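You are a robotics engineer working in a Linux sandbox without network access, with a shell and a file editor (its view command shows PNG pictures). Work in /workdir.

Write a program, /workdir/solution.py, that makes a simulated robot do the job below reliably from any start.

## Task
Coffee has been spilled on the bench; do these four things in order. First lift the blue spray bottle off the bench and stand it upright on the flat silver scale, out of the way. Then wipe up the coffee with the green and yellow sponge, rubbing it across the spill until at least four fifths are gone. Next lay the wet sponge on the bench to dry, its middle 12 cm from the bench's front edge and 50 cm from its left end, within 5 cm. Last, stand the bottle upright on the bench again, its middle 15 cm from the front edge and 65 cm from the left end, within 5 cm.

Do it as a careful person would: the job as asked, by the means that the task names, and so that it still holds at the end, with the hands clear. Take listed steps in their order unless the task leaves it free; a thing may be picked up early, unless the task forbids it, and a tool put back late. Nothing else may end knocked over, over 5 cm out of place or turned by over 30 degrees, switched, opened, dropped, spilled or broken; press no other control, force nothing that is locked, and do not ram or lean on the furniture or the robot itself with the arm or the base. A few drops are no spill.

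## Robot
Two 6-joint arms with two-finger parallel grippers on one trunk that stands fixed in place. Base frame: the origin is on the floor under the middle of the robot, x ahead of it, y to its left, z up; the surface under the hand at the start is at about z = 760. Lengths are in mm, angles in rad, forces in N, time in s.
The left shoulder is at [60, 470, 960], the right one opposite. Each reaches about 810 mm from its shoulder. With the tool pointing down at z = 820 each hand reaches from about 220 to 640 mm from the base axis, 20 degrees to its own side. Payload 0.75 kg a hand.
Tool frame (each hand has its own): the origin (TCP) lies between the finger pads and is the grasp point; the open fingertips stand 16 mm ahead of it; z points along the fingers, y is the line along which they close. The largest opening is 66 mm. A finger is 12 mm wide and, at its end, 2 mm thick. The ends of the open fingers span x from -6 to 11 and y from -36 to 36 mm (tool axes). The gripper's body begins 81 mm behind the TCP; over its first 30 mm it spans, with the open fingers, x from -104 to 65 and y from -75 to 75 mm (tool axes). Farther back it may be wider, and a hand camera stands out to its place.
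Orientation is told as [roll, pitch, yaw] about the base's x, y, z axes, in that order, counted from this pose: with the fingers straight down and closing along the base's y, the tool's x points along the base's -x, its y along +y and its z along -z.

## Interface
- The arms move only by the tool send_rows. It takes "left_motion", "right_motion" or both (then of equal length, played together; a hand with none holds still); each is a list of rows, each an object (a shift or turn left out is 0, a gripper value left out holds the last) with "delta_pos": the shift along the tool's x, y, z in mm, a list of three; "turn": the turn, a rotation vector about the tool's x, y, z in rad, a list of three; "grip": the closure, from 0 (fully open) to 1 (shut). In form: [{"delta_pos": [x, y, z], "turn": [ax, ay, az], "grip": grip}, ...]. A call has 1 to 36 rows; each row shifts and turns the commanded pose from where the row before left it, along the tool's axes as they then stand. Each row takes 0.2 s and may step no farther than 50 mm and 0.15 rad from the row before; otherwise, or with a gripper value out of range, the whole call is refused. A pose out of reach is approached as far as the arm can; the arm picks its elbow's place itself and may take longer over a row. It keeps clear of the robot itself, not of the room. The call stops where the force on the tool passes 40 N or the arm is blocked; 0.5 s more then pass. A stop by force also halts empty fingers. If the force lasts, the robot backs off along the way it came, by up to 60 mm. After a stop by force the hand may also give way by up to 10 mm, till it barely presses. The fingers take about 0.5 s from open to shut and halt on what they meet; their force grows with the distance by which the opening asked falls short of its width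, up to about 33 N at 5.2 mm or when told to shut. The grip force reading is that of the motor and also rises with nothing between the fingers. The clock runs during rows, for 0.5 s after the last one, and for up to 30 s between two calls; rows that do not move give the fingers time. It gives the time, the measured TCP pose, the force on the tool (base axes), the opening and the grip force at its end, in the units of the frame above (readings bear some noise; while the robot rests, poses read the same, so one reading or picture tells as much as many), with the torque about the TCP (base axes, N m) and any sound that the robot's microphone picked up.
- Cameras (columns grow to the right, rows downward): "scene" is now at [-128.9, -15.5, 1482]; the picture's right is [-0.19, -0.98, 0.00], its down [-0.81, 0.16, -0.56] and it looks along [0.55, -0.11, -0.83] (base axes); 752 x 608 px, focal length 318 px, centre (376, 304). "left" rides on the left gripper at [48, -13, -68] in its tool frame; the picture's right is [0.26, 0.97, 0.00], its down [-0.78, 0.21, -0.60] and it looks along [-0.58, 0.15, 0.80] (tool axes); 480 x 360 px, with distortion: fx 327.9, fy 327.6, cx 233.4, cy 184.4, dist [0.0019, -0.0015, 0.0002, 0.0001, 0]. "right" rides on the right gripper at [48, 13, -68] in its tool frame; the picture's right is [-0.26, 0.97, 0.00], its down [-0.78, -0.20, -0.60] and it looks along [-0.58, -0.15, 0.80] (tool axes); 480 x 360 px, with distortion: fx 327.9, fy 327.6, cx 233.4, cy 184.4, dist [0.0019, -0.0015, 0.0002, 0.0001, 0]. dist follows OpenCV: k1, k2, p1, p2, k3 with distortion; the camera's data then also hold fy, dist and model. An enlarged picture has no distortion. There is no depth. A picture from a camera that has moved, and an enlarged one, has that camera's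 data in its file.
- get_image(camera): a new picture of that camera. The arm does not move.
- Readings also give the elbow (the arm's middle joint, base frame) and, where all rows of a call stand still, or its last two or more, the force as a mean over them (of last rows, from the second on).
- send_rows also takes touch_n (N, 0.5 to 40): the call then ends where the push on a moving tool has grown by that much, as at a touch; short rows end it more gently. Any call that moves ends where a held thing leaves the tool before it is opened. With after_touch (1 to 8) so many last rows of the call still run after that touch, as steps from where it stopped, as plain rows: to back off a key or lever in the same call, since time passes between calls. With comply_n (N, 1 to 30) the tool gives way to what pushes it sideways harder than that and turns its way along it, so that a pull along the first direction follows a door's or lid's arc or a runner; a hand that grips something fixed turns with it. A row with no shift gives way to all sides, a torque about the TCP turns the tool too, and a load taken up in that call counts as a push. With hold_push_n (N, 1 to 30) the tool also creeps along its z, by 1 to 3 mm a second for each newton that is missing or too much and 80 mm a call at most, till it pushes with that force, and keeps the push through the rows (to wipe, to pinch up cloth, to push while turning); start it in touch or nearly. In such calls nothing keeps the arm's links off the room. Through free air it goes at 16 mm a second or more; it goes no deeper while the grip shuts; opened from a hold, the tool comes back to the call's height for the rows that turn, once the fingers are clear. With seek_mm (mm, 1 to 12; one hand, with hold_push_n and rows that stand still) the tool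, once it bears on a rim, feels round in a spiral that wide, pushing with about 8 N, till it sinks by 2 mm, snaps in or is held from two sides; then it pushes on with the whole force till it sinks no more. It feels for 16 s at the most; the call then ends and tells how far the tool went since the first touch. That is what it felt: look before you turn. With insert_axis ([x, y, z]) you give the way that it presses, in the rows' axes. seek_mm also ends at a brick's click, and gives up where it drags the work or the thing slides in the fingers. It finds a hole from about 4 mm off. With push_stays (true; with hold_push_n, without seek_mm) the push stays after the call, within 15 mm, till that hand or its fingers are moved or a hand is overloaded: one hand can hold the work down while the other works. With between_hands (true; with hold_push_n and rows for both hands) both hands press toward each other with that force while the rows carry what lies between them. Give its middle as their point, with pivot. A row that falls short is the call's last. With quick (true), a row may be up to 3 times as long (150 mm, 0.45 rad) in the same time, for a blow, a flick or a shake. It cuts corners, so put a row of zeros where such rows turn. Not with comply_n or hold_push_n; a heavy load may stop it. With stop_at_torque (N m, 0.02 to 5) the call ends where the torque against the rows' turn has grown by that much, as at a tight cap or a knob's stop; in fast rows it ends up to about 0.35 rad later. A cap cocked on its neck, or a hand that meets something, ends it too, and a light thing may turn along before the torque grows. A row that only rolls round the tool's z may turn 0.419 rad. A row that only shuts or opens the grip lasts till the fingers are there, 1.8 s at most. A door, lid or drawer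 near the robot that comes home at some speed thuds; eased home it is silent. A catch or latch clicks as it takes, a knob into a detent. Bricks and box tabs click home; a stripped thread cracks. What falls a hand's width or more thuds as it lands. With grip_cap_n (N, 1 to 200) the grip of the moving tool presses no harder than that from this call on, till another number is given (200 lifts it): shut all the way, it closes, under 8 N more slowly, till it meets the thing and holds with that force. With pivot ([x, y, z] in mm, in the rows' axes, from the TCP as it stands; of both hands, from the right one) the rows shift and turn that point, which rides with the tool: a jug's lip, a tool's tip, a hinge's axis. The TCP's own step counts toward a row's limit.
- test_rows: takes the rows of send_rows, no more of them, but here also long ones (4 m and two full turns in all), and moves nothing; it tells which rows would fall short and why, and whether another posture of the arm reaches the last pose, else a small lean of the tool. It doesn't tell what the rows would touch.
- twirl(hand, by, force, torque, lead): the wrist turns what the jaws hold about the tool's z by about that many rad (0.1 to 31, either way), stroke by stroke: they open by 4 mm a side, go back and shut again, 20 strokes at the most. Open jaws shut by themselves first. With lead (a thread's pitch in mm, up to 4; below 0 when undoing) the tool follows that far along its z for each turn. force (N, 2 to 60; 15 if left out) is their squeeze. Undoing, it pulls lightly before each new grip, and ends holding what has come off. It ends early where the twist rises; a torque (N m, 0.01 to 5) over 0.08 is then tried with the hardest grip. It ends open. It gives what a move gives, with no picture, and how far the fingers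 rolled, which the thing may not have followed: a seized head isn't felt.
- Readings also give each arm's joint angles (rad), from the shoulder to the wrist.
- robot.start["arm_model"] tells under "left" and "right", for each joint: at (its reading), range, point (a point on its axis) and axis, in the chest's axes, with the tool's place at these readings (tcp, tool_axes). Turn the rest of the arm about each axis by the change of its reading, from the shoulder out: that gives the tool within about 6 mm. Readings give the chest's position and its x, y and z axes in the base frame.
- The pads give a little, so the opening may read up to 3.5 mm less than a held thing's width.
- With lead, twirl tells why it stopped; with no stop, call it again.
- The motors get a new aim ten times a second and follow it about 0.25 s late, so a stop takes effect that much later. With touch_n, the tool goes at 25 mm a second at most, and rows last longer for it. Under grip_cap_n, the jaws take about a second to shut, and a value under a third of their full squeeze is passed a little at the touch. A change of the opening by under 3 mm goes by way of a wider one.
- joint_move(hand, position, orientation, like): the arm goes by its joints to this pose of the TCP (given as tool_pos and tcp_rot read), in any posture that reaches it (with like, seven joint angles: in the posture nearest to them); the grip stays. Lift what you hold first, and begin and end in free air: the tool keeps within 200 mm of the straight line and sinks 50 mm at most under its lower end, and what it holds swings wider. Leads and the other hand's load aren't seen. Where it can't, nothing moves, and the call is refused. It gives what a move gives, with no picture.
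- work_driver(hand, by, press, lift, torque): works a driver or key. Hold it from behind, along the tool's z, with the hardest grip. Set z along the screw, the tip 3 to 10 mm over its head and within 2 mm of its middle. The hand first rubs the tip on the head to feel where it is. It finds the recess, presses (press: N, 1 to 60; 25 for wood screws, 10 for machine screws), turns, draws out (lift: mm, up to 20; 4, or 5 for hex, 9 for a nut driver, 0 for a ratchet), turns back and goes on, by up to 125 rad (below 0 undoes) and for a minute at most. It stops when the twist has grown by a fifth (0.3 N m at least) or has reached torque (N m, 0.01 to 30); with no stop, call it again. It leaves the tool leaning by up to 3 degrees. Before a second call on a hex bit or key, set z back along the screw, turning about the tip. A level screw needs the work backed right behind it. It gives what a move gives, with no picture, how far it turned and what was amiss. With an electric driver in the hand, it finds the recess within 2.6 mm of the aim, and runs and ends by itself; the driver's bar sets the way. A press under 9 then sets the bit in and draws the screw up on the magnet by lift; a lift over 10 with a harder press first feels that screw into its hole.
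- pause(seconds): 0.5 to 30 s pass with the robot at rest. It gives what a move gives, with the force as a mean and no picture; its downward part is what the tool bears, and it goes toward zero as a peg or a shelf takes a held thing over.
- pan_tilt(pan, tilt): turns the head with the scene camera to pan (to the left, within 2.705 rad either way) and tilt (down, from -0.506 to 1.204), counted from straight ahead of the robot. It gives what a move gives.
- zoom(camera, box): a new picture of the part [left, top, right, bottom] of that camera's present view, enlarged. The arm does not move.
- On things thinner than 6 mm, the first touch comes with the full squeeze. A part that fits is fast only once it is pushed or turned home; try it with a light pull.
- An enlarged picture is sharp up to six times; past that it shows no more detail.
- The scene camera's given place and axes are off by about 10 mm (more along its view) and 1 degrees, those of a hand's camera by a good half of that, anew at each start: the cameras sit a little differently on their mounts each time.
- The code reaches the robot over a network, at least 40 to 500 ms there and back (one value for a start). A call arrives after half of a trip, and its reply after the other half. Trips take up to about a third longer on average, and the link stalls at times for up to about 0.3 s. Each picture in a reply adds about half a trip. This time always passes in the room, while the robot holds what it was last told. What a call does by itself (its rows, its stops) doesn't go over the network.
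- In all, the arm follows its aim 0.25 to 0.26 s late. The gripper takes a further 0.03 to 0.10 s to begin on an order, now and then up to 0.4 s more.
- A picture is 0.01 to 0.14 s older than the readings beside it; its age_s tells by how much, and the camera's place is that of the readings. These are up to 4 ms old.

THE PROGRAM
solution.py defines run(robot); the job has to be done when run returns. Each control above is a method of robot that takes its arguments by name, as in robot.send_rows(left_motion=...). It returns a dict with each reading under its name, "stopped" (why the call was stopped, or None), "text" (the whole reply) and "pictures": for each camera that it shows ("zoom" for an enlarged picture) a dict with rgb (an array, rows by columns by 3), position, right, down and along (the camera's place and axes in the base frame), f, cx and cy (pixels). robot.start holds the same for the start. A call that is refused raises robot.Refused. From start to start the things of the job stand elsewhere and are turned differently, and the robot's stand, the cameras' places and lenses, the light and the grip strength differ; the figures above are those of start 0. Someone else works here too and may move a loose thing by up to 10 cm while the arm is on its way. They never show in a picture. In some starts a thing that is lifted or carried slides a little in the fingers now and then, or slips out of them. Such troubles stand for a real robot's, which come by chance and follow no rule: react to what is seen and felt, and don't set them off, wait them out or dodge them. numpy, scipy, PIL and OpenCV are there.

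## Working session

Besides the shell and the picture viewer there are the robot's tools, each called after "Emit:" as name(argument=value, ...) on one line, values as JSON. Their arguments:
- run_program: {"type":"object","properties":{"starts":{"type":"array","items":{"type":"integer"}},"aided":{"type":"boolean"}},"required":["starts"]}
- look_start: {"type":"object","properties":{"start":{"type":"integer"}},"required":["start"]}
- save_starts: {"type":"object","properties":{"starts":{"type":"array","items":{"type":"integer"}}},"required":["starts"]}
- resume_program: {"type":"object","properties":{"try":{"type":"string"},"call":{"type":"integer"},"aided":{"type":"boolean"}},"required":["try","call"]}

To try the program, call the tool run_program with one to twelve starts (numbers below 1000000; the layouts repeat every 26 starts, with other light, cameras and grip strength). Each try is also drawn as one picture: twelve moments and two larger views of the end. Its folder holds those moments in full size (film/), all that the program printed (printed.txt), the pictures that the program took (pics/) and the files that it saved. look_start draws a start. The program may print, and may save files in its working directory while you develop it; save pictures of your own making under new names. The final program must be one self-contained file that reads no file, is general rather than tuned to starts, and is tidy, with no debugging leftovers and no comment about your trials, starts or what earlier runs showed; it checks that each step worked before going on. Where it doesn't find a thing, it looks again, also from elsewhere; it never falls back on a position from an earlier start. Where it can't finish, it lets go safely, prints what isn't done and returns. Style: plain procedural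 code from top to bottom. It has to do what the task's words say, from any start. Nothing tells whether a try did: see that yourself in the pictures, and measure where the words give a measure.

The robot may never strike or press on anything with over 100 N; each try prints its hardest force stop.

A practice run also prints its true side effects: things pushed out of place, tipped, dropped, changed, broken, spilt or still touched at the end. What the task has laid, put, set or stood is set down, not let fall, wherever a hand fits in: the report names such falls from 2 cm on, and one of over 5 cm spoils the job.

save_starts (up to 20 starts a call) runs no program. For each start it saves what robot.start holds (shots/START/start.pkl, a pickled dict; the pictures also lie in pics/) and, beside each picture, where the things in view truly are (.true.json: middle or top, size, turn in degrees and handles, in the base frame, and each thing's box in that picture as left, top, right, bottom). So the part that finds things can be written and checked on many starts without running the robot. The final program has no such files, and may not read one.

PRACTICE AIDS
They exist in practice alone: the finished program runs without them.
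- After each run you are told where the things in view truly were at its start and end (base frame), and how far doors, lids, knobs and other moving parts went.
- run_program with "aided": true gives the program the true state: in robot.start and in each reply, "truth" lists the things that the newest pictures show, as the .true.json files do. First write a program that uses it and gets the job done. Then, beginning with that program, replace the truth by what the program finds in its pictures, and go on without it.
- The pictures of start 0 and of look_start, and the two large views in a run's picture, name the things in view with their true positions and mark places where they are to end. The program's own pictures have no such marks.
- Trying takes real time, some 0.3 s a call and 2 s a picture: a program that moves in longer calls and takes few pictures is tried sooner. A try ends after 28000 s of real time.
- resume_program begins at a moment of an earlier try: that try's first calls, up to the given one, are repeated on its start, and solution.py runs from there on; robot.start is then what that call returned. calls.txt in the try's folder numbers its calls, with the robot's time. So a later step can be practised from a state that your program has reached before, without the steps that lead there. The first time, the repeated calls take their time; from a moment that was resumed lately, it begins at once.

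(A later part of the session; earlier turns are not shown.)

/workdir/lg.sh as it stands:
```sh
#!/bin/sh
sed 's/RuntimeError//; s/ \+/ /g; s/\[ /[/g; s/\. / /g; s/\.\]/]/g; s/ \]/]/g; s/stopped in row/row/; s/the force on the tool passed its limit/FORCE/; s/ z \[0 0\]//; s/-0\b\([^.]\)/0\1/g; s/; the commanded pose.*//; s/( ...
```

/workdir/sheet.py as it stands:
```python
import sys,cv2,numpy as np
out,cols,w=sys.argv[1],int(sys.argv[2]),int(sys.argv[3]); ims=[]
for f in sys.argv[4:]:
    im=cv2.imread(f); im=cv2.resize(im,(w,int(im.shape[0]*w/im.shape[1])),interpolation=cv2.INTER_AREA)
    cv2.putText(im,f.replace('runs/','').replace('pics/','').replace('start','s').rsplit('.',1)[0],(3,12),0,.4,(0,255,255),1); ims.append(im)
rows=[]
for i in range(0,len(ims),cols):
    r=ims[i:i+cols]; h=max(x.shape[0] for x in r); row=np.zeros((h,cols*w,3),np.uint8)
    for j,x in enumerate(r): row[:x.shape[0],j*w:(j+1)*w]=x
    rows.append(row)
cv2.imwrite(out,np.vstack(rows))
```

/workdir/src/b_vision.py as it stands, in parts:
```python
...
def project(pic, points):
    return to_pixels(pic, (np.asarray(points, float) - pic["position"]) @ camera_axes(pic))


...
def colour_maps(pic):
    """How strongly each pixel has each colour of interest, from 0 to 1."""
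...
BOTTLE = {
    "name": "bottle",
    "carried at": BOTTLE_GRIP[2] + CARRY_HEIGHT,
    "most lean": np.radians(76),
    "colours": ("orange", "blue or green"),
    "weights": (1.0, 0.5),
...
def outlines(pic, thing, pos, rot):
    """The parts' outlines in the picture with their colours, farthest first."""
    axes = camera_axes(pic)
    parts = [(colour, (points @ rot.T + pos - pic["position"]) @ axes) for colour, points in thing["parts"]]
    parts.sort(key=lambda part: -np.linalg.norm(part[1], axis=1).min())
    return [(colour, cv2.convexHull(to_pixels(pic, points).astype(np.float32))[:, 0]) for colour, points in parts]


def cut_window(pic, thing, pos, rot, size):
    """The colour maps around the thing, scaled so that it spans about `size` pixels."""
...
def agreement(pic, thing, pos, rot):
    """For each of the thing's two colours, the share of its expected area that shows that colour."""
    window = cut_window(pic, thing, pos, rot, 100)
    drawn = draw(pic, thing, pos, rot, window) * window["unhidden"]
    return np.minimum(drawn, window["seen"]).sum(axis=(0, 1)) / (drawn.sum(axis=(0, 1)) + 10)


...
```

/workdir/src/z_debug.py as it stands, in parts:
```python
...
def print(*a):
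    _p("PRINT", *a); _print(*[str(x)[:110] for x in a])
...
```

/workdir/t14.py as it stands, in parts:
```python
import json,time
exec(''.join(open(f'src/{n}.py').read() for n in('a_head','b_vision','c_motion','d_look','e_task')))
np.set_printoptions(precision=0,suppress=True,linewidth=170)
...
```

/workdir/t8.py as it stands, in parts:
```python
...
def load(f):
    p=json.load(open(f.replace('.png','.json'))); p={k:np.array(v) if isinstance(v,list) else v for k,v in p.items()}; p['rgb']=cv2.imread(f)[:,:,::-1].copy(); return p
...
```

Emit:
run_program(starts=[0,10,12,18], aided=true)

```text
start 0: the program ran to its end; ended at 166 s after 152 calls; force stops 0; side effects: sponge was laid on the spill, not wiped over it; picture: runs/016_start0/film.png
truly, at the start (base frame, mm): glass cleaner bottle middle [436.0, -102.0, 872.0], turned 76.0 degrees; flat digital scale pan top [378.0, -300.0, 778.0], turned -90.0 degrees; bench sponge middle [333.0, 193.0, 776.0]; bench front top [410.0, -450.0, 760.0], turned -90.0 degrees; glass cleaner bottle trigger middle [428.0, -132.0, 940.0], turned to -0.0 degrees (shut 0.0, open 20.0); flat digital scale middle [360.0, -300.0, 769.0], turned -90.0 degrees; flat digital scale tare button middle [274.0, -355.0, 779.0], slid to -0.0 (shut 0.0, open 2.0); black hex nut middle [520.0, -183.0, 767.0], turned -70.0 degrees; undersize washer middle [519.0, -222.0, 765.0], turned -90.0 degrees; thin hex bolt middle [516.0, -142.0, 768.0], turned -12.0 degrees; blue goods tray middle [540.0, -180.0, 771.0], turned -90.0 degrees; large washer middle [560.0, -220.0, 765.0], turned -90.0 degrees; long hex bolt middle [560.0, -140.0, 769.0], turned 10.0 degrees; clear lot key middle [625.0, -81.0, 804.0],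 slid to -0.0 (shut 0.0, open 4.0); pen middle [525.0, 0.0, 765.0], turned -94.0 degrees; grey console cable middle [635.0, -235.0, 765.0]
truly, at the end (base frame, mm): glass cleaner bottle middle [366.0, -302.0, 890.0], turned 76.0 degrees; bench sponge middle [349.0, 175.0, 793.0]; bench front top [410.0, -450.0, 760.0], turned -90.0 degrees; glass cleaner bottle trigger middle [358.0, -332.0, 958.0], turned to -0.0 degrees (shut 0.0, open 20.0); blue dust cloth middle [350.0, 389.0, 764.0], its own corners [[234.0, 493.0, 764.0], [245.0, 276.0, 763.0], [463.0, 287.0, 767.0], [453.0, 502.0, 765.0]], 100% lying open; flat digital scale tare button middle [274.0, -355.0, 779.0], slid to -0.0 (shut 0.0, open 2.0); flat digital scale middle [360.0, -300.0, 769.0], turned -90.0 degrees; old yellow lot card middle [528.0, 420.0, 760.0], its own corners [[493.0, 485.0, 760.0], [487.0, 358.0, 760.0], [563.0, 354.0, 760.0], [569.0, 481.0, 760.0]], 100% lying open; red reject tray middle [594.0, -512.0, 774.0], turned -90.0 degrees; green pass tray middle [594.0, -435.0, 774.0], turned -90.0 degrees; white lot card middle [620.0, 380.0, 760.0], turned -86.0 degrees; ink pad middle [528.0, 210.0, 767.0], turned -90.0 degrees
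truly, parts that move: glass cleaner bottle trigger turns from 0 (shut) to 20 (open) degrees: -0 at the start, -0 to -0 on the way, -0 at the end; flat digital scale tare button slides from 0 (shut) to 2 (open) mm: -0 at the start, -0 to -0 on the way, -0 at the end; clear lot key slides from 0 (shut) to 4 (open) mm: -0 at the start, -0 to -0 on the way, -0 at the end; add to lot key slides from 0 (shut) to 4 (open) mm: -0 at the start, -0 to -0 on the way, -0 at the end; field knob turns from -35 (shut) to 35 (open) degrees: -35 at the start, -35 to -35 on the way, -35 at the end; measure key slides from 0 (shut) to 4 (open) mm: -0 at the start, -0 to -0 on the way, -0 at the end; top lamp switch turns from -22 (shut) to 22 (open) degrees: 22 at the start, 22 to 22 on the way, 22 at the end; ink pad lid turns from 0 (shut) to 182 (open) degrees: 182 at the start, 182 to 182 on the way, 182 at the end
Starting afresh, as the sponge is not where it was seen
Starting afresh, as the sponge was not found
Starting afresh, as the sponge was not found
Starting afresh, as the sponge was not found
Starting afresh, as the sponge was not found
Starting afresh, as the sponge was not found
Starting afresh, as the sponge was not found
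Starting afresh, as the sponge was not found
Not done: wipe up the coffee; lay the sponge in its place; stand the bottle in its place

start 10: the program ran to its end; ended at 216 s after 102 calls; force stops 0; side effects: sponge was laid on the spill, not wiped over it; picture: runs/016_start10/film.png
truly, at the start (base frame, mm): glass cleaner bottle middle [479.0, 15.0, 872.0], turned -6.0 degrees; flat digital scale pan top [428.0, -150.0, 778.0], turned -90.0 degrees; bench sponge middle [493.0, 204.0, 776.0]; bench front top [460.0, -300.0, 760.0], turned -90.0 degrees; glass cleaner bottle trigger middle [448.0, 18.0, 940.0], turned to -0.0 degrees (shut 0.0, open 20.0); flat digital scale middle [410.0, -150.0, 769.0], turned -90.0 degrees; flat digital scale tare button middle [324.0, -205.0, 779.0], slid to -0.0 (shut 0.0, open 2.0); undersize washer middle [569.0, -72.0, 765.0], turned -90.0 degrees; black hex nut middle [570.0, -33.0, 767.0], turned -70.0 degrees; thin hex bolt middle [566.0, 8.0, 768.0], turned -12.0 degrees; blue goods tray middle [590.0, -30.0, 771.0], turned -90.0 degrees; large washer middle [610.0, -70.0, 765.0], turned -90.0 degrees; long hex bolt middle [610.0, 10.0, 769.0], turned 10.0 degrees; pen middle [575.0, 150.0, 765.0], turned -94.0 degrees; clear lot key middle [675.0, 69.0, 804.0], slid to -0.0 (shut 0.0, open 4.0); grey console cable middle [685.0, -84.0, 765.0]
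truly, at the end (base frame, mm): glass cleaner bottle middle [479.0, 15.0, 872.0], turned -6.0 degrees; flat digital scale pan top [428.0, -150.0, 778.0], turned -90.0 degrees; bench sponge middle [493.0, 204.0, 776.0]; bench front top [460.0, -300.0, 760.0], turned -90.0 degrees; blue dust cloth middle [400.0, 539.0, 764.0], its own corners [[284.0, 643.0, 764.0], [295.0, 426.0, 763.0], [513.0, 437.0, 767.0], [503.0, 652.0, 765.0]], 100% lying open; ink pad middle [578.0, 360.0, 767.0], turned -90.0 degrees; flat digital scale tare button middle [324.0, -205.0, 779.0], slid to -0.0 (shut 0.0, open 2.0); old yellow lot card middle [578.0, 570.0, 760.0], its own corners [[543.0, 635.0, 760.0], [537.0, 509.0, 760.0], [613.0, 505.0, 760.0], [619.0, 631.0, 760.0]], 100% lying open
truly, parts that move: glass cleaner bottle trigger turns from 0 (shut) to 20 (open) degrees: -0 at the start, -0 to -0 on the way, -0 at the end; flat digital scale tare button slides from 0 (shut) to 2 (open) mm: -0 at the start, -0 to -0 on the way, -0 at the end; clear lot key slides from 0 (shut) to 4 (open) mm: -0 at the start, -0 to -0 on the way, -0 at the end; add to lot key slides from 0 (shut) to 4 (open) mm: -0 at the start, -0 to -0 on the way, -0 at the end; measure key slides from 0 (shut) to 4 (open) mm: -0 at the start, -0 to -0 on the way, -0 at the end; count key slides from 0 (shut) to 4 (open) mm: -0 at the start, -0 to -0 on the way, -0 at the end
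Starting afresh, as the bottle is not where it was seen
Starting afresh, as the bottle is not where it was seen
Starting afresh, as the bottle is not where it was seen
Starting afresh, as the bottle is not where it was seen
Starting afresh, as the bottle is not where it was seen
Starting afresh, as the bottle is not where it was seen
Starting afresh, as the bottle is not where it was seen
Starting afresh, as the bottle is not where it was seen
Not done: stand the bottle on the scale; wipe up the coffee; lay the sponge in its place; stand the bottle in

start 12: the program ran to its end; ended at 212 s after 100 calls; force stops 0; side effects: none; picture: runs/016_start12/film.png
truly, at the start (base frame, mm): glass cleaner bottle middle [408.0, -126.0, 872.0], turned 93.0 degrees; flat digital scale pan top [378.0, -300.0, 778.0], turned -90.0 degrees; bench sponge middle [398.0, 77.0, 776.0]; bench front top [410.0, -450.0, 760.0], turned -90.0 degrees; glass cleaner bottle trigger middle [410.0, -156.0, 940.0], turned to -0.0 degrees (shut 0.0, open 20.0); flat digital scale middle [360.0, -300.0, 769.0], turned -90.0 degrees; pen middle [525.0, 0.0, 765.0], turned -94.0 degrees; green pass tray middle [594.0, -435.0, 774.0], turned -90.0 degrees; undersize washer middle [519.0, -222.0, 765.0], turned -90.0 degrees; flat digital scale tare button middle [274.0, -355.0, 779.0], slid to -0.0 (shut 0.0, open 2.0); hex nut middle [702.0, -361.0, 823.0], turned -78.0 degrees; ink pad middle [528.0, 210.0, 767.0], turned -90.0 degrees; red reject tray middle [594.0, -512.0, 774.0], turned -90.0 degrees; long hex bolt middle [715.0, -350.0, 825.0], turned 6.0 degrees; small washer middle [715.0, -381.0, 821.0], turned -90.0 degrees; black hex nut middle [520.0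, -183.0, 767.0], turned -70.0 degrees
truly, at the end (base frame, mm): glass cleaner bottle middle [371.0, -99.0, 872.0], turned 78.0 degrees; flat digital scale pan top [378.0, -300.0, 778.0], turned -90.0 degrees; bench sponge middle [325.0, 64.0, 776.0]; bench front top [410.0, -450.0, 760.0], turned -90.0 degrees; blue dust cloth middle [350.0, 389.0, 764.0], its own corners [[234.0, 493.0, 764.0], [245.0, 276.0, 763.0], [463.0, 287.0, 767.0], [453.0, 502.0, 765.0]], 100% lying open; flat digital scale tare button middle [274.0, -355.0, 779.0], slid to -0.0 (shut 0.0, open 2.0); flat digital scale middle [360.0, -300.0, 769.0], turned -90.0 degrees; old yellow lot card middle [528.0, 420.0, 760.0], its own corners [[493.0, 485.0, 760.0], [487.0, 358.0, 760.0], [563.0, 354.0, 760.0], [569.0, 481.0, 760.0]], 100% lying open; glass cleaner bottle trigger middle [364.0, -129.0, 940.0], turned to -0.0 degrees (shut 0.0, open 20.0); red reject tray middle [594.0, -512.0, 774.0], turned -90.0 degrees; green pass tray middle [594.0, -435.0, 774.0], turned -90.0 degrees; white lot card middle [620.0, 380.0, 760.0], turned -86.0 degrees; ink pad middle [528.0, 210.0, 767.0], turned -90.0 degrees
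truly, parts that move: glass cleaner bottle trigger turns from 0 (shut) to 20 (open) degrees: -0 at the start, -0 to -0 on the way, -0 at the end; flat digital scale tare button slides from 0 (shut) to 2 (open) mm: -0 at the start, -0 to -0 on the way, -0 at the end; clear lot key slides from 0 (shut) to 4 (open) mm: -0 at the start, -0 to -0 on the way, -0 at the end; add to lot key slides from 0 (shut) to 4 (open) mm: -0 at the start, -0 to -0 on the way, -0 at the end; measure key slides from 0 (shut) to 4 (open) mm: -0 at the start, -0 to -0 on the way, -0 at the end; field knob turns from -35 (shut) to 35 (open) degrees: -35 at the start, -35 to -35 on the way, -35 at the end; ink pad lid turns from 0 (shut) to 182 (open) degrees: 182 at the start, 182 to 182 on the way, 182 at the end; count key slides from 0 (shut) to 4 (open) mm: -0 at the start, -0 to -0 on the way, -0 at the end
All four steps are done.

start 18: the program ran to its end; ended at 304 s after 161 calls; force stops 0; side effects: none; picture: runs/016_start18/film.png
truly, at the start (base frame, mm): glass cleaner bottle middle [494.0, 76.0, 872.0], turned -96.0 degrees; flat digital scale pan top [428.0, -150.0, 778.0], turned -90.0 degrees; bench sponge middle [505.0, 197.0, 776.0]; bench front top [460.0, -300.0, 760.0], turned -90.0 degrees; glass cleaner bottle trigger middle [497.0, 107.0, 940.0], turned to -0.0 degrees (shut 0.0, open 20.0); flat digital scale middle [410.0, -150.0, 769.0], turned -90.0 degrees; flat digital scale tare button middle [324.0, -205.0, 779.0], slid to -0.0 (shut 0.0, open 2.0); black hex nut middle [570.0, -33.0, 767.0], turned -70.0 degrees; undersize washer middle [569.0, -72.0, 765.0], turned -90.0 degrees; thin hex bolt middle [566.0, 8.0, 768.0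], turned -12.0 degrees; blue goods tray middle [590.0, -30.0, 771.0], turned -90.0 degrees; pen middle [575.0, 150.0, 765.0], turned -94.0 degrees; large washer middle [610.0, -70.0, 765.0], turned -90.0 degrees; ink pad middle [578.0, 360.0, 767.0], turned -90.0 degrees; long hex bolt middle [610.0, 10.0, 769.0], turned 10.0 degrees; count key middle [675.0, 231.0, 804.0], slid to -0.0 (shut 0.0, open 4.0)
truly, at the end (base frame, mm): glass cleaner bottle middle [412.0, -135.0, 890.0], turned -87.0 degrees; flat digital scale pan top [428.0, -150.0, 778.0], turned -90.0 degrees; bench sponge middle [405.0, 206.0, 776.0]; bench front top [460.0, -300.0, 760.0], turned -90.0 degrees; blue dust cloth middle [400.0, 539.0, 764.0], its own corners [[284.0, 643.0, 764.0], [295.0, 426.0, 763.0], [513.0, 437.0, 767.0], [503.0, 652.0, 765.0]], 100% lying open; flat digital scale tare button middle [324.0, -205.0, 779.0], slid to -0.0 (shut 0.0, open 2.0); ink pad middle [578.0, 360.0, 767.0], turned -90.0 degrees; glass cleaner bottle trigger middle [410.0, -104.0, 958.0], turned to -0.0 degrees (shut 0.0, open 20.0); old yellow lot card middle [578.0, 570.0, 760.0], its own corners [[544.0, 635.0, 760.0], [537.0, 508.0, 760.0], [613.0, 504.0, 760.0], [619.0, 631.0, 760.0]], 100% lying open
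truly, parts that move: glass cleaner bottle trigger turns from 0 (shut) to 20 (open) degrees: -0 at the start, -0 to -0 on the way, -0 at the end; flat digital scale tare button slides from 0 (shut) to 2 (open) mm: -0 at the start, -0 to -0 on the way, -0 at the end; count key slides from 0 (shut) to 4 (open) mm: -0 at the start, -0 to -0 on the way, -0 at the end; clear lot key slides from 0 (shut) to 4 (open) mm: -0 at the start, -0 to -0 on the way, -0 at the end; measure key slides from 0 (shut) to 4 (open) mm: -0 at the start, -0 to -0 on the way, -0 at the end; add to lot key slides from 0 (shut) to 4 (open) mm: -0 at the start, -0 to -0 on the way, -0 at the end; main switch turns from -22 (shut) to 22 (open) degrees: 22 at the start, 22 to 22 on the way, 22 at the end; back light switch turns from -22 (shut) to 22 (open) degrees: 22 at the start, 22 to 22 on the way, 22 at the end
Starting afresh, as the bottle is not where it was seen
Starting afresh, as the bottle is not where it was seen
Starting afresh, as the bottle is not where it was seen
Starting afresh, as the bottle is not where it was seen
Starting afresh, as the bottle is not where it was seen
Starting afresh, as the bottle is not where it was seen
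Starting afresh, as the bottle is not where it was seen
Starting afresh, as the bottle is not where it was seen
Not done: stand the bottle in its place
```

```bash
cd /workdir && ./lg.sh 016_start0 | head -70; echo; ./lg.sh 016_start10 | head -24
```

```text
[7.8 c1] move l at [310.1 449.5 1067.3] err [0.1 -0.5 -2.7] rot 1.0 w 397 F [8 -2 1] op 65.9
[11.6 c2] move r at [311.6 -500.3 1068.2] err [1.6 -0.3 -1.8] rot 0.7 w 400 F [12 0 2] op 65.9
[12.9 c5] find_scale -> ([357.6 -304.7 778], <yaw -0.5 z [0 0]>) 
[12.9 c7] find_bottle -> ([437.4 -103.4 760], <yaw -103.7>) fit0 q [88 88] err [-0.6 -9.6 0.5]
[12.9 c7] plan_grip -> (0.32, right, 3.14, 0.50, 1.31) 
[12.9 c7] plan_grip -> (0.34, right, 3.14, 0.50, 1.57) 
[22.7 c8] move r at [396.7 -248.6 1024] err [0.2 -0.9 2] rot 0.5 w 440 F [-10 -6 -3] op 65.9
[22.7 c9] measure -> ([443.4 -99.2 758.8], <yaw -106.3 z [1 0.8]>) d [6 4.2 -1.2] in tool [-131.1 -3.2 104] fit1 q [88 70] err [5 -5.3 -0.5]
[25.9 c10] move r at [426.7 -158.9 1010.1] err [0.7 1.9 -0.1] rot 0.6 w 468 F [-10 -9 -1] op 65.9
[25.9 c11] measure -> ([439.6 -96.5 758.6], <yaw -106.2 z [1.9 0.9]>) d [-3.8 2.6 -0.2] in tool [-35.6 4.4 69.6] fit2 q [94 36] err [1.3 -2.7 -0.6]
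[29.6 c12] move r at [439.9 -95.1 965.7] err [0.6 2.4 1.1] rot 0.3 w 494 F [-12 -11 -2] op 65.9
[31.0 c13] set_grip -> 23.80 [440.3 -94.1 965.1] 32.9
[31.0 c14] sight_bottle -> ([439.3 -103.3 760], <yaw -106.1>) d [-0.3 -6.7 0] fit3 q [63 89] err [0 -9.4 -0.5] tilt 1
[32.6 c15] move r at [441.9 -94.9 972.7] err [1.6 -0.8 -4.4] rot 0.8 w 500 F [-6 -5 -12] op 23.8
[35.5 c17] move r at [439.5 -93.9 1006.8] err [-0.8 0.2 -0.3] rot 0.4 w 512 F [15 11 -5] op 23.8
[35.5 c18] sight_bottle -> ([439.2 -103.7 800.4], <yaw -105.2 z [-0.1 0]>) d [0.7 -0.6 -1.3] fit4 q [68 89] err [0.7 -9.9 -2.1] tilt 1
[39.8 c19] move r at [372.9 -295.1 1011.7] err [-3.6 0.6 4.6] rot 1.5 w 378 F [16 7 -5] op 23.8
[39.8 c20] sight_bottle -> ([377.4 -305.7 802.1], <yaw -104.9 z [-1.7 0]>) d [5.5 -1.5 -4.5] fit5 q [70 80] err [-1.1 -11 -3.5] tilt 1
[41.8 c21] move r at [367.4 -296.1 996.1] err [-3.6 -1.9 0.5] rot 0.3 w 364 F [9 2 -1] op 23.8
[42.9 c22] move r at [363.7 -296.3 989] err [-3.7 -0.2 -2.1] rot 0.5 w 358 F [7 2 0] op 23.8
[44.0 c23] move r at [363.9 -296.9 984.9] err [-3.5 -0.8 0.9] rot 0.3 w 355 F [-4 0 1] op 23.8
[45.0 c24] move r at [366.2 -294.8 984.4] err [-1.2 1.3 4.5] rot 1.2 w 355 F [-8 -3 6] op 23.8
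[46.1 c25] move r at [367.8 -293.8 984.2] err [0.4 2.3 4.8] rot 1.3 w 356 F [-14 -4 9] op 23.8
[46.1 c25] lower_till_borne 
[48.2 c26] set_grip -> 65.90 [367.8 -293.1 984.4] 0.1
[49.9 c27] move r at [364.7 -321.8 1037.7] err [3 -2.4 -5.5] rot 1.8 w 383 F [1 2 -8] op 65.9
[55.1 c28] move r at [307.9 -499.2 1070.1] err [-2.1 0.8 0.1] rot 0.1 w 398 F [-10 2 -7] op 65.9
[55.1 c29] find_scale -> ([357.6 -304.7 778], <yaw -0.5 z [0 0]>) 
[55.1 c31] find_bottle -> ([363.9 -303.3 778], <yaw -103.1>) fit6 q [90 74] err [-4 -9.6 0.5]
[55.1 c33] find_spill -> <3468 mean [310.2 -109.1 760]> 
[55.1 c34] coffee_left -> <3458 mean [310.2 -109.1 760]> 
[55.1 c36] find_sponge -> ([335.9 186.5 760], <yaw -37.6>) fit7 q [100 64] err [2.9 -6.5 0]
[55.1 c36] plan_grip -> (1.46, left, 0.00, 0.70, -0.79) 
[62.4 c37] move l at [255.4 259.2 1045.5] err [0.5 3.3 -4.5] rot 0.7 w 291 F [0 2 7] op 65.9
[65.1 c38] move l at [253.2 257.1 851.5] err [-1.7 1.2 -1.7] rot 0.6 w 170 F [1 1 6] op 65.9
[65.1 c39] measure -> ([338.2 200.9 759.4], <yaw -35.0 z [0.6 0.1]>) d [2.2 14.4 -0.6] in tool [-39.9 8 111.1] fit8 q [98 65] err [5.2 7.9 -0.6]
[68.1 c40] move l at [316.5 214.7 829.4] err [-1.1 -0.7 -2.6] rot 0.4 w 239 F [-9 6 4] op 65.9
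[68.1 c41] measure -> ([334.3 200.1 760], <yaw -34.7 z [0.6 0.3]>) d [-3.9 -0.8 0.6] in tool [5.9 -1.5 43.5] fit9 q [99 1] err [1.3 7.1 0]
[73.7 c45] move l at [318.9 213.8 824.4] err [-14.8 -0.6 -1.5] rot 11.0 w 242 F [-1 1 0] op 65.9
[78.1 c49] move l at [315.1 215.8 821.6] err [-18.6 1.4 15.7] rot 10.8 w 240 F [3 1 4] op 65.9
[83.3 c53] move l at [310.7 211.2 817.4] err [-17.3 5 11.4] rot 10.2 w 242 F [2 2 4] op 65.9
[86.8 c55] move l at [322.4 198.4 796.4] err [-0.9 -1 -0.2] rot 0.4 w 253 F [-8 8 8] op 65.9
[89.4 c57] move l at [325.3 197.7 785.2] err [2.6 -0.9 0.5] rot 0.7 w 256 F [4 3 8] op 65.9
[89.4 c58] measure RAISED ('the sponge is not where it was seen') fit10 q [20 52] 
[89.4 c58] PRINT Starting afresh, as the sponge is not where it was seen
[91.6 c59] set_grip -> 65.90 [321.9 197.2 782.5] 0.1
[93.3 c60] move l at [291.9 218.5 836.8] err [-0.4 0.5 -1.6] rot 0.5 w 222 F [7 -10 -10] op 65.9
[96.1 c61] move l at [290 219.2 1048] err [-1.9 0.7 -2] rot 0.3 w 326 F [3 -4 -9] op 65.9
[99.4 c62] move l at [311.1 449.5 1070] err [1.1 -0.5 0] rot 1.2 w 399 F [-9 -1 -8] op 65.9
[99.4 c62] let_go 
[99.4 c63] coffee_left -> <3458 mean [310.2 -109.1 760]> 
[106.2 c74] find_sponge RAISED ('the sponge was not found') fit11 q [10 0] 
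[106.2 c74] PRINT Starting afresh, as the sponge was not found
[106.2 c74] let_go 
[106.2 c75] coffee_left -> <3463 mean [310.2 -109.1 760]> 
[116.0 c87] find_sponge RAISED ('the sponge was not found') fit12 q [10 0] 
[116.0 c87] PRINT Starting afresh, as the sponge was not found
[116.0 c87] let_go 
[116.0 c88] coffee_left -> <3461 mean [310.2 -109.1 760]> 
[125.9 c100] find_sponge RAISED ('the sponge was not found') fit13 q [10 0] 
[125.9 c100] PRINT Starting afresh, as the sponge was not found
[125.9 c100] let_go 
[125.9 c101] coffee_left -> <3461 mean [310.2 -109.1 760]> 
[135.6 c113] find_sponge RAISED ('the sponge was not found') fit14 q [10 0] 
[135.6 c113] PRINT Starting afresh, as the sponge was not found
[135.6 c113] let_go 
[135.6 c114] coffee_left -> <3461 mean [310.2 -109.1 760]> 
[145.7 c126] find_sponge RAISED ('the sponge was not found') fit15 q [10 0] 
[145.7 c126] PRINT Starting afresh, as the sponge was not found
[145.7 c126] let_go 

[3.5 c1] move l at [309.7 449.7 1069.4] err [-0.3 -0.3 -0.6] rot 0.8 w 398 F [11 -2 5] op 66.0
[5.2 c2] move r at [325.3 -111.3 1045.2] err [0.9 1.5 -4.8] rot 0.5 w 534 F [14 19 5] op 66.0
[14.2 c4] move r at [308.6 -501.6 1070.3] err [-1.4 -1.6 0.3] rot 1.8 w 399 F [-7 2 -5] op 66.0
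[15.6 c7] find_scale -> ([412.5 -137.5 778], <yaw 0.0>) 
[15.6 c9] find_bottle -> ([494.7 27 760], <yaw 175.3>) fit0 q [88 83] err [7.2 12.7 0.5]
[15.6 c9] plan_grip -> (6.15, left, 3.14, 1.33, -0.79) 
[15.6 c9] plan_grip -> (0.91, left, 3.14, 1.33, -1.57) 
[24.9 c10] move l at [373.3 114 1017.3] err [0.6 -0.2 -4.7] rot 0.9 w 485 F [-8 12 -4] op 66.0
[24.9 c11] measure -> ([489.5 23.6 756.8], <yaw 173.3 z [1.8 -0.9]>) d [-5.2 -3.4 -3.2] in tool [-124.1 -6.4 96] fit1 q [75 83] err [2.1 9.6 -2.5]
[30.2 c12] move l at [399.2 33.5 1014.3] err [0.5 -0.9 -4.5] rot 0.7 w 454 F [-4 14 1] op 66.0
[32.0 c13] move l at [398.7 33.2 947.5] err [0 -1.2 -4.6] rot 0.7 w 442 F [0 -3 6] op 66.0
[32.0 c14] measure RAISED ('the bottle is not where it was seen') fit2 q [53 90] 
[32.0 c14] PRINT Starting afresh, as the bottle is not where it was seen
[34.5 c15] set_grip -> 66.00 [398.5 33.4 946.9] 0.0
[36.5 c16] move l at [331.9 40.7 969.6] err [2 -0.4 -8.9] rot 0.7 w 421 F [5 -14 -6] op 66.0
[38.3 c17] move l at [330.1 40.6 1050.2] err [-1.8 -0.1 0.2] rot 0.2 w 440 F [0 0 -7] op 66.0
[43.4 c18] move l at [309.3 451 1068.6] err [-0.7 1 -1.4] rot 1.9 w 398 F [-9 1 -8] op 66.0
[43.4 c18] let_go 
[43.4 c19] find_scale -> ([412.5 -137.5 778], <yaw 0.0>) 
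[43.4 c21] find_bottle -> ([494.7 27 760], <yaw 175.3>) fit3 q [88 83] err [7.2 12.7 0.5]
[43.4 c21] plan_grip -> (6.15, left, 3.14, 1.33, -0.79) 
[43.4 c21] plan_grip -> (0.91, left, 3.14, 1.33, -1.57) 
[50.1 c22] move l at [373.3 114.6 1019.7] err [0.7 0.4 -2.3] rot 0.9 w 485 F [-7 11 -4] op 66.0
[50.1 c23] measure -> ([488.8 23.5 756.7], <yaw 172.9 z [1.6 -1]>) d [-5.9 -3.5 -3.3] in tool [-122.8 -7.7 98.7] fit4 q [74 83] err [1.4 9.6 -2.6]
```

View /workdir/runs/016_start0/film.png

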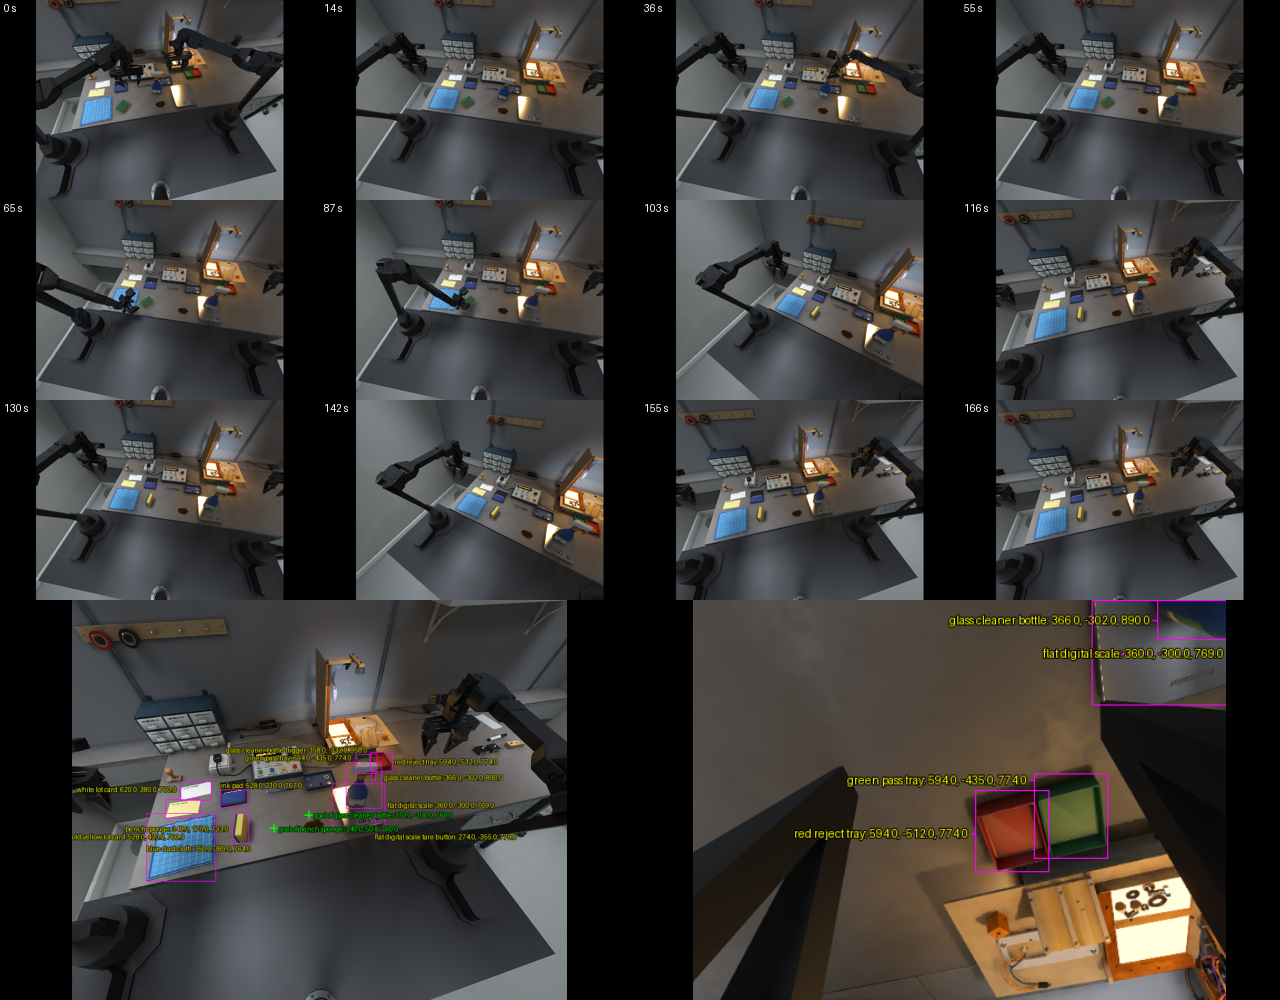

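```bash
cd /workdir && python3 - <<'E'
import pickle,numpy as np
np.set_printoptions(precision=2,suppress=True)
for n in (8,9,10):
    d=pickle.load(open(f'runs/016_start0/fit_{n:02d}.pkl','rb'))
    print(n,d['readings']['left_joint angles'],d['truth'])
s=pickle.load(open('shots/0/start.pkl','rb'))
print(s['arm_model']['left']['range'])
E
sed -n 40,58p runs/016_start0/calls.txt | cut -c1-330
python3 sheet.py /tmp/s.png 3 430 runs/016_start0/fit_08.jpg runs/016_start0/fit_09.jpg runs/016_start0/fit_10.jpg runs/016_start10/fit_01.jpg runs/016_start10/fit_02.jpg runs/016_start10/fit_05.jpg; ./lg.sh 016_start18 | grep -v "move . at" | head -50
```

```text
8 [0.969, -0.15, 0.0, 2.77, -2.208, 0.241, 2.457] {'name': 'bench sponge', 'centre': [333.0, 193.0, 776.0], 'corners': [[387.0, 190.0, 777.0], [315.0, 244.0, 789.0], [279.0, 196.0, 777.0], [351.0, 142.0, 763.0]], 'top_z': 792.0}
9 [0.869, 0.131, 0.0, 2.525, -2.436, 0.243, 2.651] {'name': 'bench sponge', 'centre': [333.0, 193.0, 776.0], 'corners': [[387.0, 190.0, 777.0], [315.0, 244.0, 789.0], [279.0, 196.0, 777.0], [351.0, 142.0, 763.0]], 'top_z': 792.0}
10 [0.894, 0.346, 0.0, 2.464, -2.644, 0.389, 2.911] {'name': 'bench sponge', 'centre': [348.0, 183.0, 790.0], 'corners': [[402.0, 180.0, 783.0], [334.0, 230.0, 771.0], [293.0, 188.0, 801.0], [365.0, 132.0, 807.0]], 'top_z': 826.0}
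[[-3.05433, 3.05433], [-1.81514, 1.22173], [0.0, 0.0], [0.03491, 3.10669], [-3.05433, 3.05433], [-1.8326, 2.19911], [-3.05433, 3.05433]]
40 68.1 s send_rows
41 68.2 s get_image
42 70.5 s send_rows
43 71.6 s send_rows
44 72.7 s send_rows
45 73.7 s send_rows
46 74.8 s send_rows
47 75.9 s send_rows
48 77.0 s send_rows
49 78.1 s send_rows
50 79.8 s send_rows
51 81.1 s send_rows
52 82.2 s send_rows
53 83.3 s send_rows
54 85.7 s send_rows
55 86.8 s send_rows
56 88.3 s send_rows
57 89.4 s send_rows
58 89.5 s get_image
[16.1 c8] find_scale -> ([407.3 -144.9 778], <yaw 0.9>) 
[16.1 c10] find_bottle -> ([485.7 72.2 760], <yaw 82.3>) fit0 q [87 77] err [-7.2 4.6 0.5]
[16.1 c10] plan_grip -> (6.75, left, 3.14, 1.33, -1.31) 
[16.1 c10] plan_grip -> (0.73, left, 3.14, 1.33, -1.57) 
[24.7 c12] measure -> ([495.4 59.2 758.6], <yaw 83.5 z [-0.3 -1.1]>) d [9.7 -13 -1.4] in tool [-138.4 3.3 106.7] fit1 q [84 76] err [2.3 -8.3 -0.8]
[30.9 c15] measure -> ([489.1 64.5 759.3], <yaw 83.6 z [0.1 -1]>) d [-6.3 5.2 0.7] in tool [-32.7 -9.6 79.5] fit2 q [88 80] err [-3.9 -3.1 -0.1]
[38.8 c20] set_grip -> 23.80 [488.6 65 966.7] 32.9
[38.8 c21] sight_bottle -> ([483.1 72 760], <yaw 83.6 z [0 0]>) d [-6 7.6 0] fit3 q [51 75] err [-8.9 3.5 -0.5]
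[43.0 c25] sight_bottle -> ([490.7 73 799.9], <yaw 83.8 z [-1.9 0]>) d [7.4 0 -2.3] fit4 q [52 76] err [-5.1 4.4 -2.6]
[45.3 c27] sight_bottle -> ([444.3 1.8 793.9], <yaw 90.0 z [-1.7 0.6]>) d [6.6 -1.7 -7.2] fit5 q [56 76] err [-5 3.5 0.3] tilt 1
[54.3 c35] lower_till_borne 
[56.3 c36] set_grip -> 65.50 [437.1 -3.7 975] 0.0
[65.7 c40] find_scale -> ([407.3 -144.9 778], <yaw 0.9>) 
[65.7 c42] find_bottle -> ([439.6 -1.7 760], <yaw 90.9>) fit6 q [86 75] err [-5.5 3.8 0.5]
[65.7 c42] plan_grip -> (0.58, right, 0.00, 1.16, 1.57) 
[65.7 c42] plan_grip -> (0.57, left, 3.14, 1.16, -1.57) 
[72.0 c44] measure -> ([447.8 4.8 759.4], <yaw 88.4 z [0.9 -1.1]>) d [8.2 6.5 -0.6] in tool [-137.3 -5.6 95.6] fit7 q [81 76] err [3 10.3 0.1]
[77.6 c47] measure -> ([457.9 6 764.1], <yaw 88.2 z [0.8 -3.2]>) d [10.2 1.1 4.7] in tool [-40.6 -9.1 78.8] fit8 q [89 74] err [13.2 11.4 5.1]
[86.0 c52] set_grip -> 23.80 [457.5 6.8 970.9] 33.4
[86.0 c53] sight_bottle -> ([442.2 -1.6 760], <yaw 88.2 z [0 0]>) d [-9.8 -15.1 0] fit9 q [60 76] err [-5.6 3.9 -0.5] tilt 1
[89.2 c56] sight_bottle -> ([448.9 -0.1 795.2], <yaw 85.4 z [-1.4 -0.4]>) d [5.5 1.6 -2.6] fit10 q [64 77] err [-3.3 4.5 -3.3] tilt 1
[92.5 c58] sight_bottle -> ([441.8 -144.7 808.6], <yaw 87.0 z [-4.8 -0.6]>) d [17.6 1.2 -0.1] fit11 q [69 73] err [2.8 2.7 -0.1] tilt 2
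[101.5 c66] lower_till_borne 
[102.7 c67] set_grip -> 65.90 [422.8 -136.2 983.3] 0.0
[112.2 c71] find_scale -> ([409.8 -144.9 778], <yaw 0.9>) 
[112.2 c73] find_bottle -> ([409.1 -140.2 778], <yaw 92.2>) fit12 q [89 75] err [-3.2 3.3 0.5]
[112.2 c75] find_spill -> <3763 mean [357.3 48.7 760]> 
[112.2 c76] coffee_left -> <3763 mean [357.3 48.7 760]> 
[112.2 c78] find_sponge -> ([497.5 201 760], <yaw 95.1>) fit13 q [98 80] err [-7.5 4 0]
[112.2 c78] plan_grip -> (0.30, left, 3.14, 0.26, -1.05) 
[124.3 c81] measure -> ([504.2 195.3 760], <yaw 94.1 z [-0.1 -0.2]>) d [6.6 -5.7 0] in tool [-41.6 -10.8 117] fit14 q [99 63] err [-0.8 -1.7 0]
[127.4 c83] measure -> ([504.3 195.3 760.9], <yaw 93.9 z [-0.1 -0.1]>) d [0.2 0 1] in tool [-7 0.5 50.8] fit15 q [99 58] err [-0.7 -1.7 0.9]
[140.7 c91] measure -> ([512.3 194.2 761], <yaw 94.4 z [-0.1 -0.3]>) d [0 -1.7 0] in tool [-5.2 -0.5 -5] fit16 q [98 67] err [-0.7 -1.8 1]
[143.1 c92] set_grip -> 50.80 [515.2 197.2 787.2] 3.7
[165.9 c104] coffee_left -> <0 mean 0> 
[171.2 c107] set_grip -> 65.90 [391.4 194.8 786.7] 0.0
[179.4 c112] find_sponge -> ([397.9 209.2 760], <yaw 120.5>) fit17 q [98 76] err [-7.1 3.2 0]
[179.4 c114] find_bottle -> ([409.3 -140.2 778], <yaw 92.5>) fit18 q [89 74] err [-3.1 3.3 0.5]
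[179.4 c114] plan_grip -> (0.54, right, 0.00, 0.99, 1.31) 
[188.0 c116] measure RAISED ('the bottle is not where it was seen') fit19 q [45 76] 
[188.0 c116] PRINT Starting afresh, as the bottle is not where it was seen
[189.9 c117] set_grip -> 65.90 [417.5 -289.7 1038.3] 0.1
[195.9 c118] let_go 
[195.9 c120] find_bottle -> ([409.2 -140.1 778], <yaw 92.5>) fit20 q [89 75] err [-3.2 3.3 0.5]
[195.9 c120] plan_grip -> (0.54, right, 0.00, 0.99, 1.31) 
[203.6 c122] measure RAISED ('the bottle is not where it was seen') fit21 q [48 77] 
[203.6 c122] PRINT Starting afresh, as the bottle is not where it was seen
[205.9 c123] set_grip -> 65.90 [418.8 -293.2 1036] 0.2
[211.9 c124] let_go 
[211.9 c126] find_bottle -> ([409.4 -140.2 778], <yaw 92.6>) fit22 q [89 75] err [-3 3.3 0.5]
```

View /tmp/s.png

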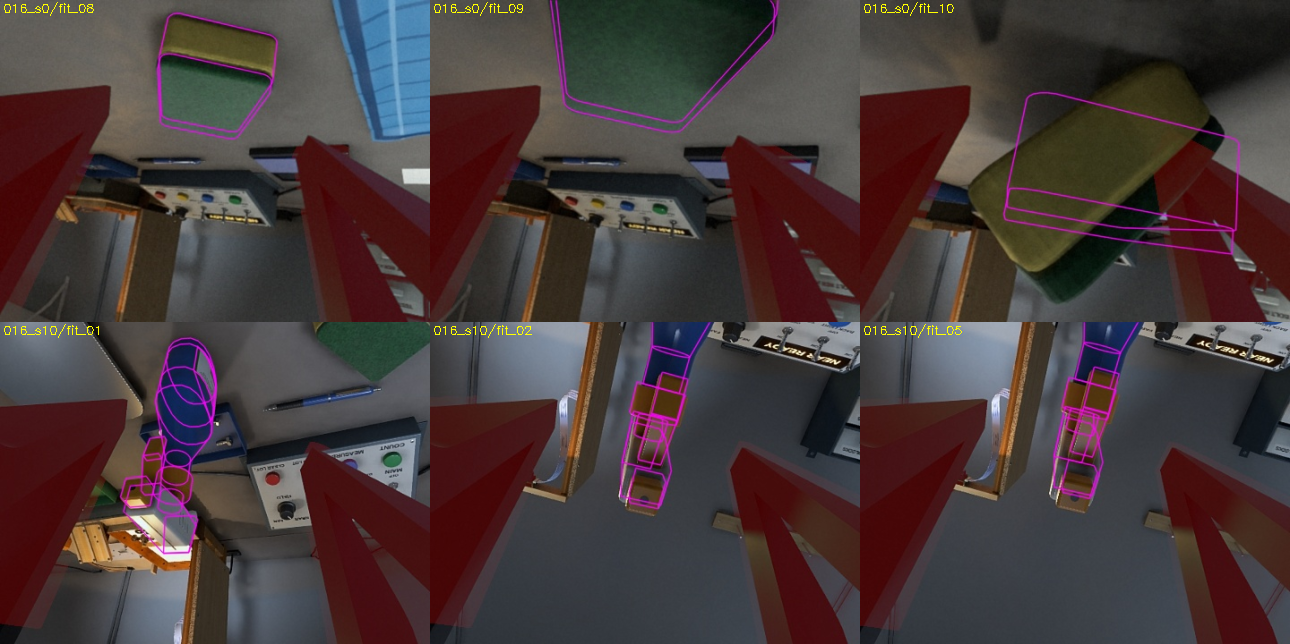

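```bash
cd /workdir && cat > t18.py <<'E'
import pickle,sys,numpy as np,cv2
src="".join(open(f"src/{n}.py").read() for n in "a_head b_vision c_motion d_look e_task".split())
exec(src)
out=[]
for f in sys.argv[1:]:
    d=pickle.load(open(f,'rb')); pic=d['pic']; m=colour_maps(pic)
    pos,rot=d['fit']
    c=np.vstack([o for col,o in outlines(pic,BOTTLE,pos,rot)[:] ]); top=project(pic,pos+rot@(10,0,185))
    x,y=np.clip(top,80,np.array(pic['rgb'].shape[1::-1])-80).astype(int)
    sl=np.s_[y-80:y+80,x-80:x+80]
    sm=cv2.GaussianBlur(pic["rgb"].astype(np.float32)/255,(0,0),0.7); h,s,v=cv2.split(cv2.cvtColor(sm,cv2.COLOR_RGB2HSV))
    w=cut_window(pic,BOTTLE,pos,rot,100)
    mask=np.zeros(h.shape,np.uint8)
    for col,o in outlines(pic,BOTTLE,pos,rot): cv2.fillConvexPoly(mask,np.round(o).astype(np.int32),int(col[0]))
    mask=cv2.erode(mask,np.ones((3,3)))>0
    print(f,[np.round(np.percentile(a[mask],(10,25,50,75,90)),2).tolist() for a in (h,s,v)],agreement(pic,BOTTLE,pos,rot))
    g=lambda a:np.dstack([np.uint8(255*a[sl])]*3)
    out.append(np.vstack([np.clip(pic['rgb'][sl][...,::-1]*1.8,0,255).astype(np.uint8),g(m['orange']),g(s)]))
cv2.imwrite('/tmp/s.png',cv2.resize(np.hstack(out),None,fx=1.6,fy=1.6))
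E
python3 t18.py runs/016_start10/fit_01.pkl runs/016_start10/fit_02.pkl runs/016_start18/fit_19.pkl runs/016_start18/fit_08.pkl runs/016_start18/fit_07.pkl
```

```text
runs/016_start10/fit_01.pkl [[30.1, 32.17, 34.38, 36.09, 36.9], [0.64, 0.75, 0.83, 0.87, 0.9], [0.24, 0.28, 0.32, 0.34, 0.36]] [0.75196224 0.83210653]
runs/016_start10/fit_02.pkl [[25.4, 28.14, 30.93, 34.25, 34.88], [0.31, 0.46, 0.73, 0.83, 0.84], [0.22, 0.29, 0.31, 0.35, 0.42]] [0.5261258 0.9026085]
runs/016_start18/fit_19.pkl [[25.77, 27.23, 28.79, 30.89, 32.71], [0.6, 0.68, 0.77, 0.83, 0.86], [0.24, 0.28, 0.3, 0.33, 0.39]] [0.4474616 0.7613482]
runs/016_start18/fit_08.pkl [[26.41, 27.23, 27.92, 30.34, 31.86], [0.77, 0.88, 0.92, 0.95, 0.96], [0.23, 0.27, 0.36, 0.49, 0.57]] [0.8878817  0.74404913]
runs/016_start18/fit_07.pkl [[27.41, 28.16, 30.03, 32.26, 33.25], [0.73, 0.81, 0.89, 0.93, 0.96], [0.27, 0.29, 0.33, 0.37, 0.41]] [0.8149931  0.76246464]
```

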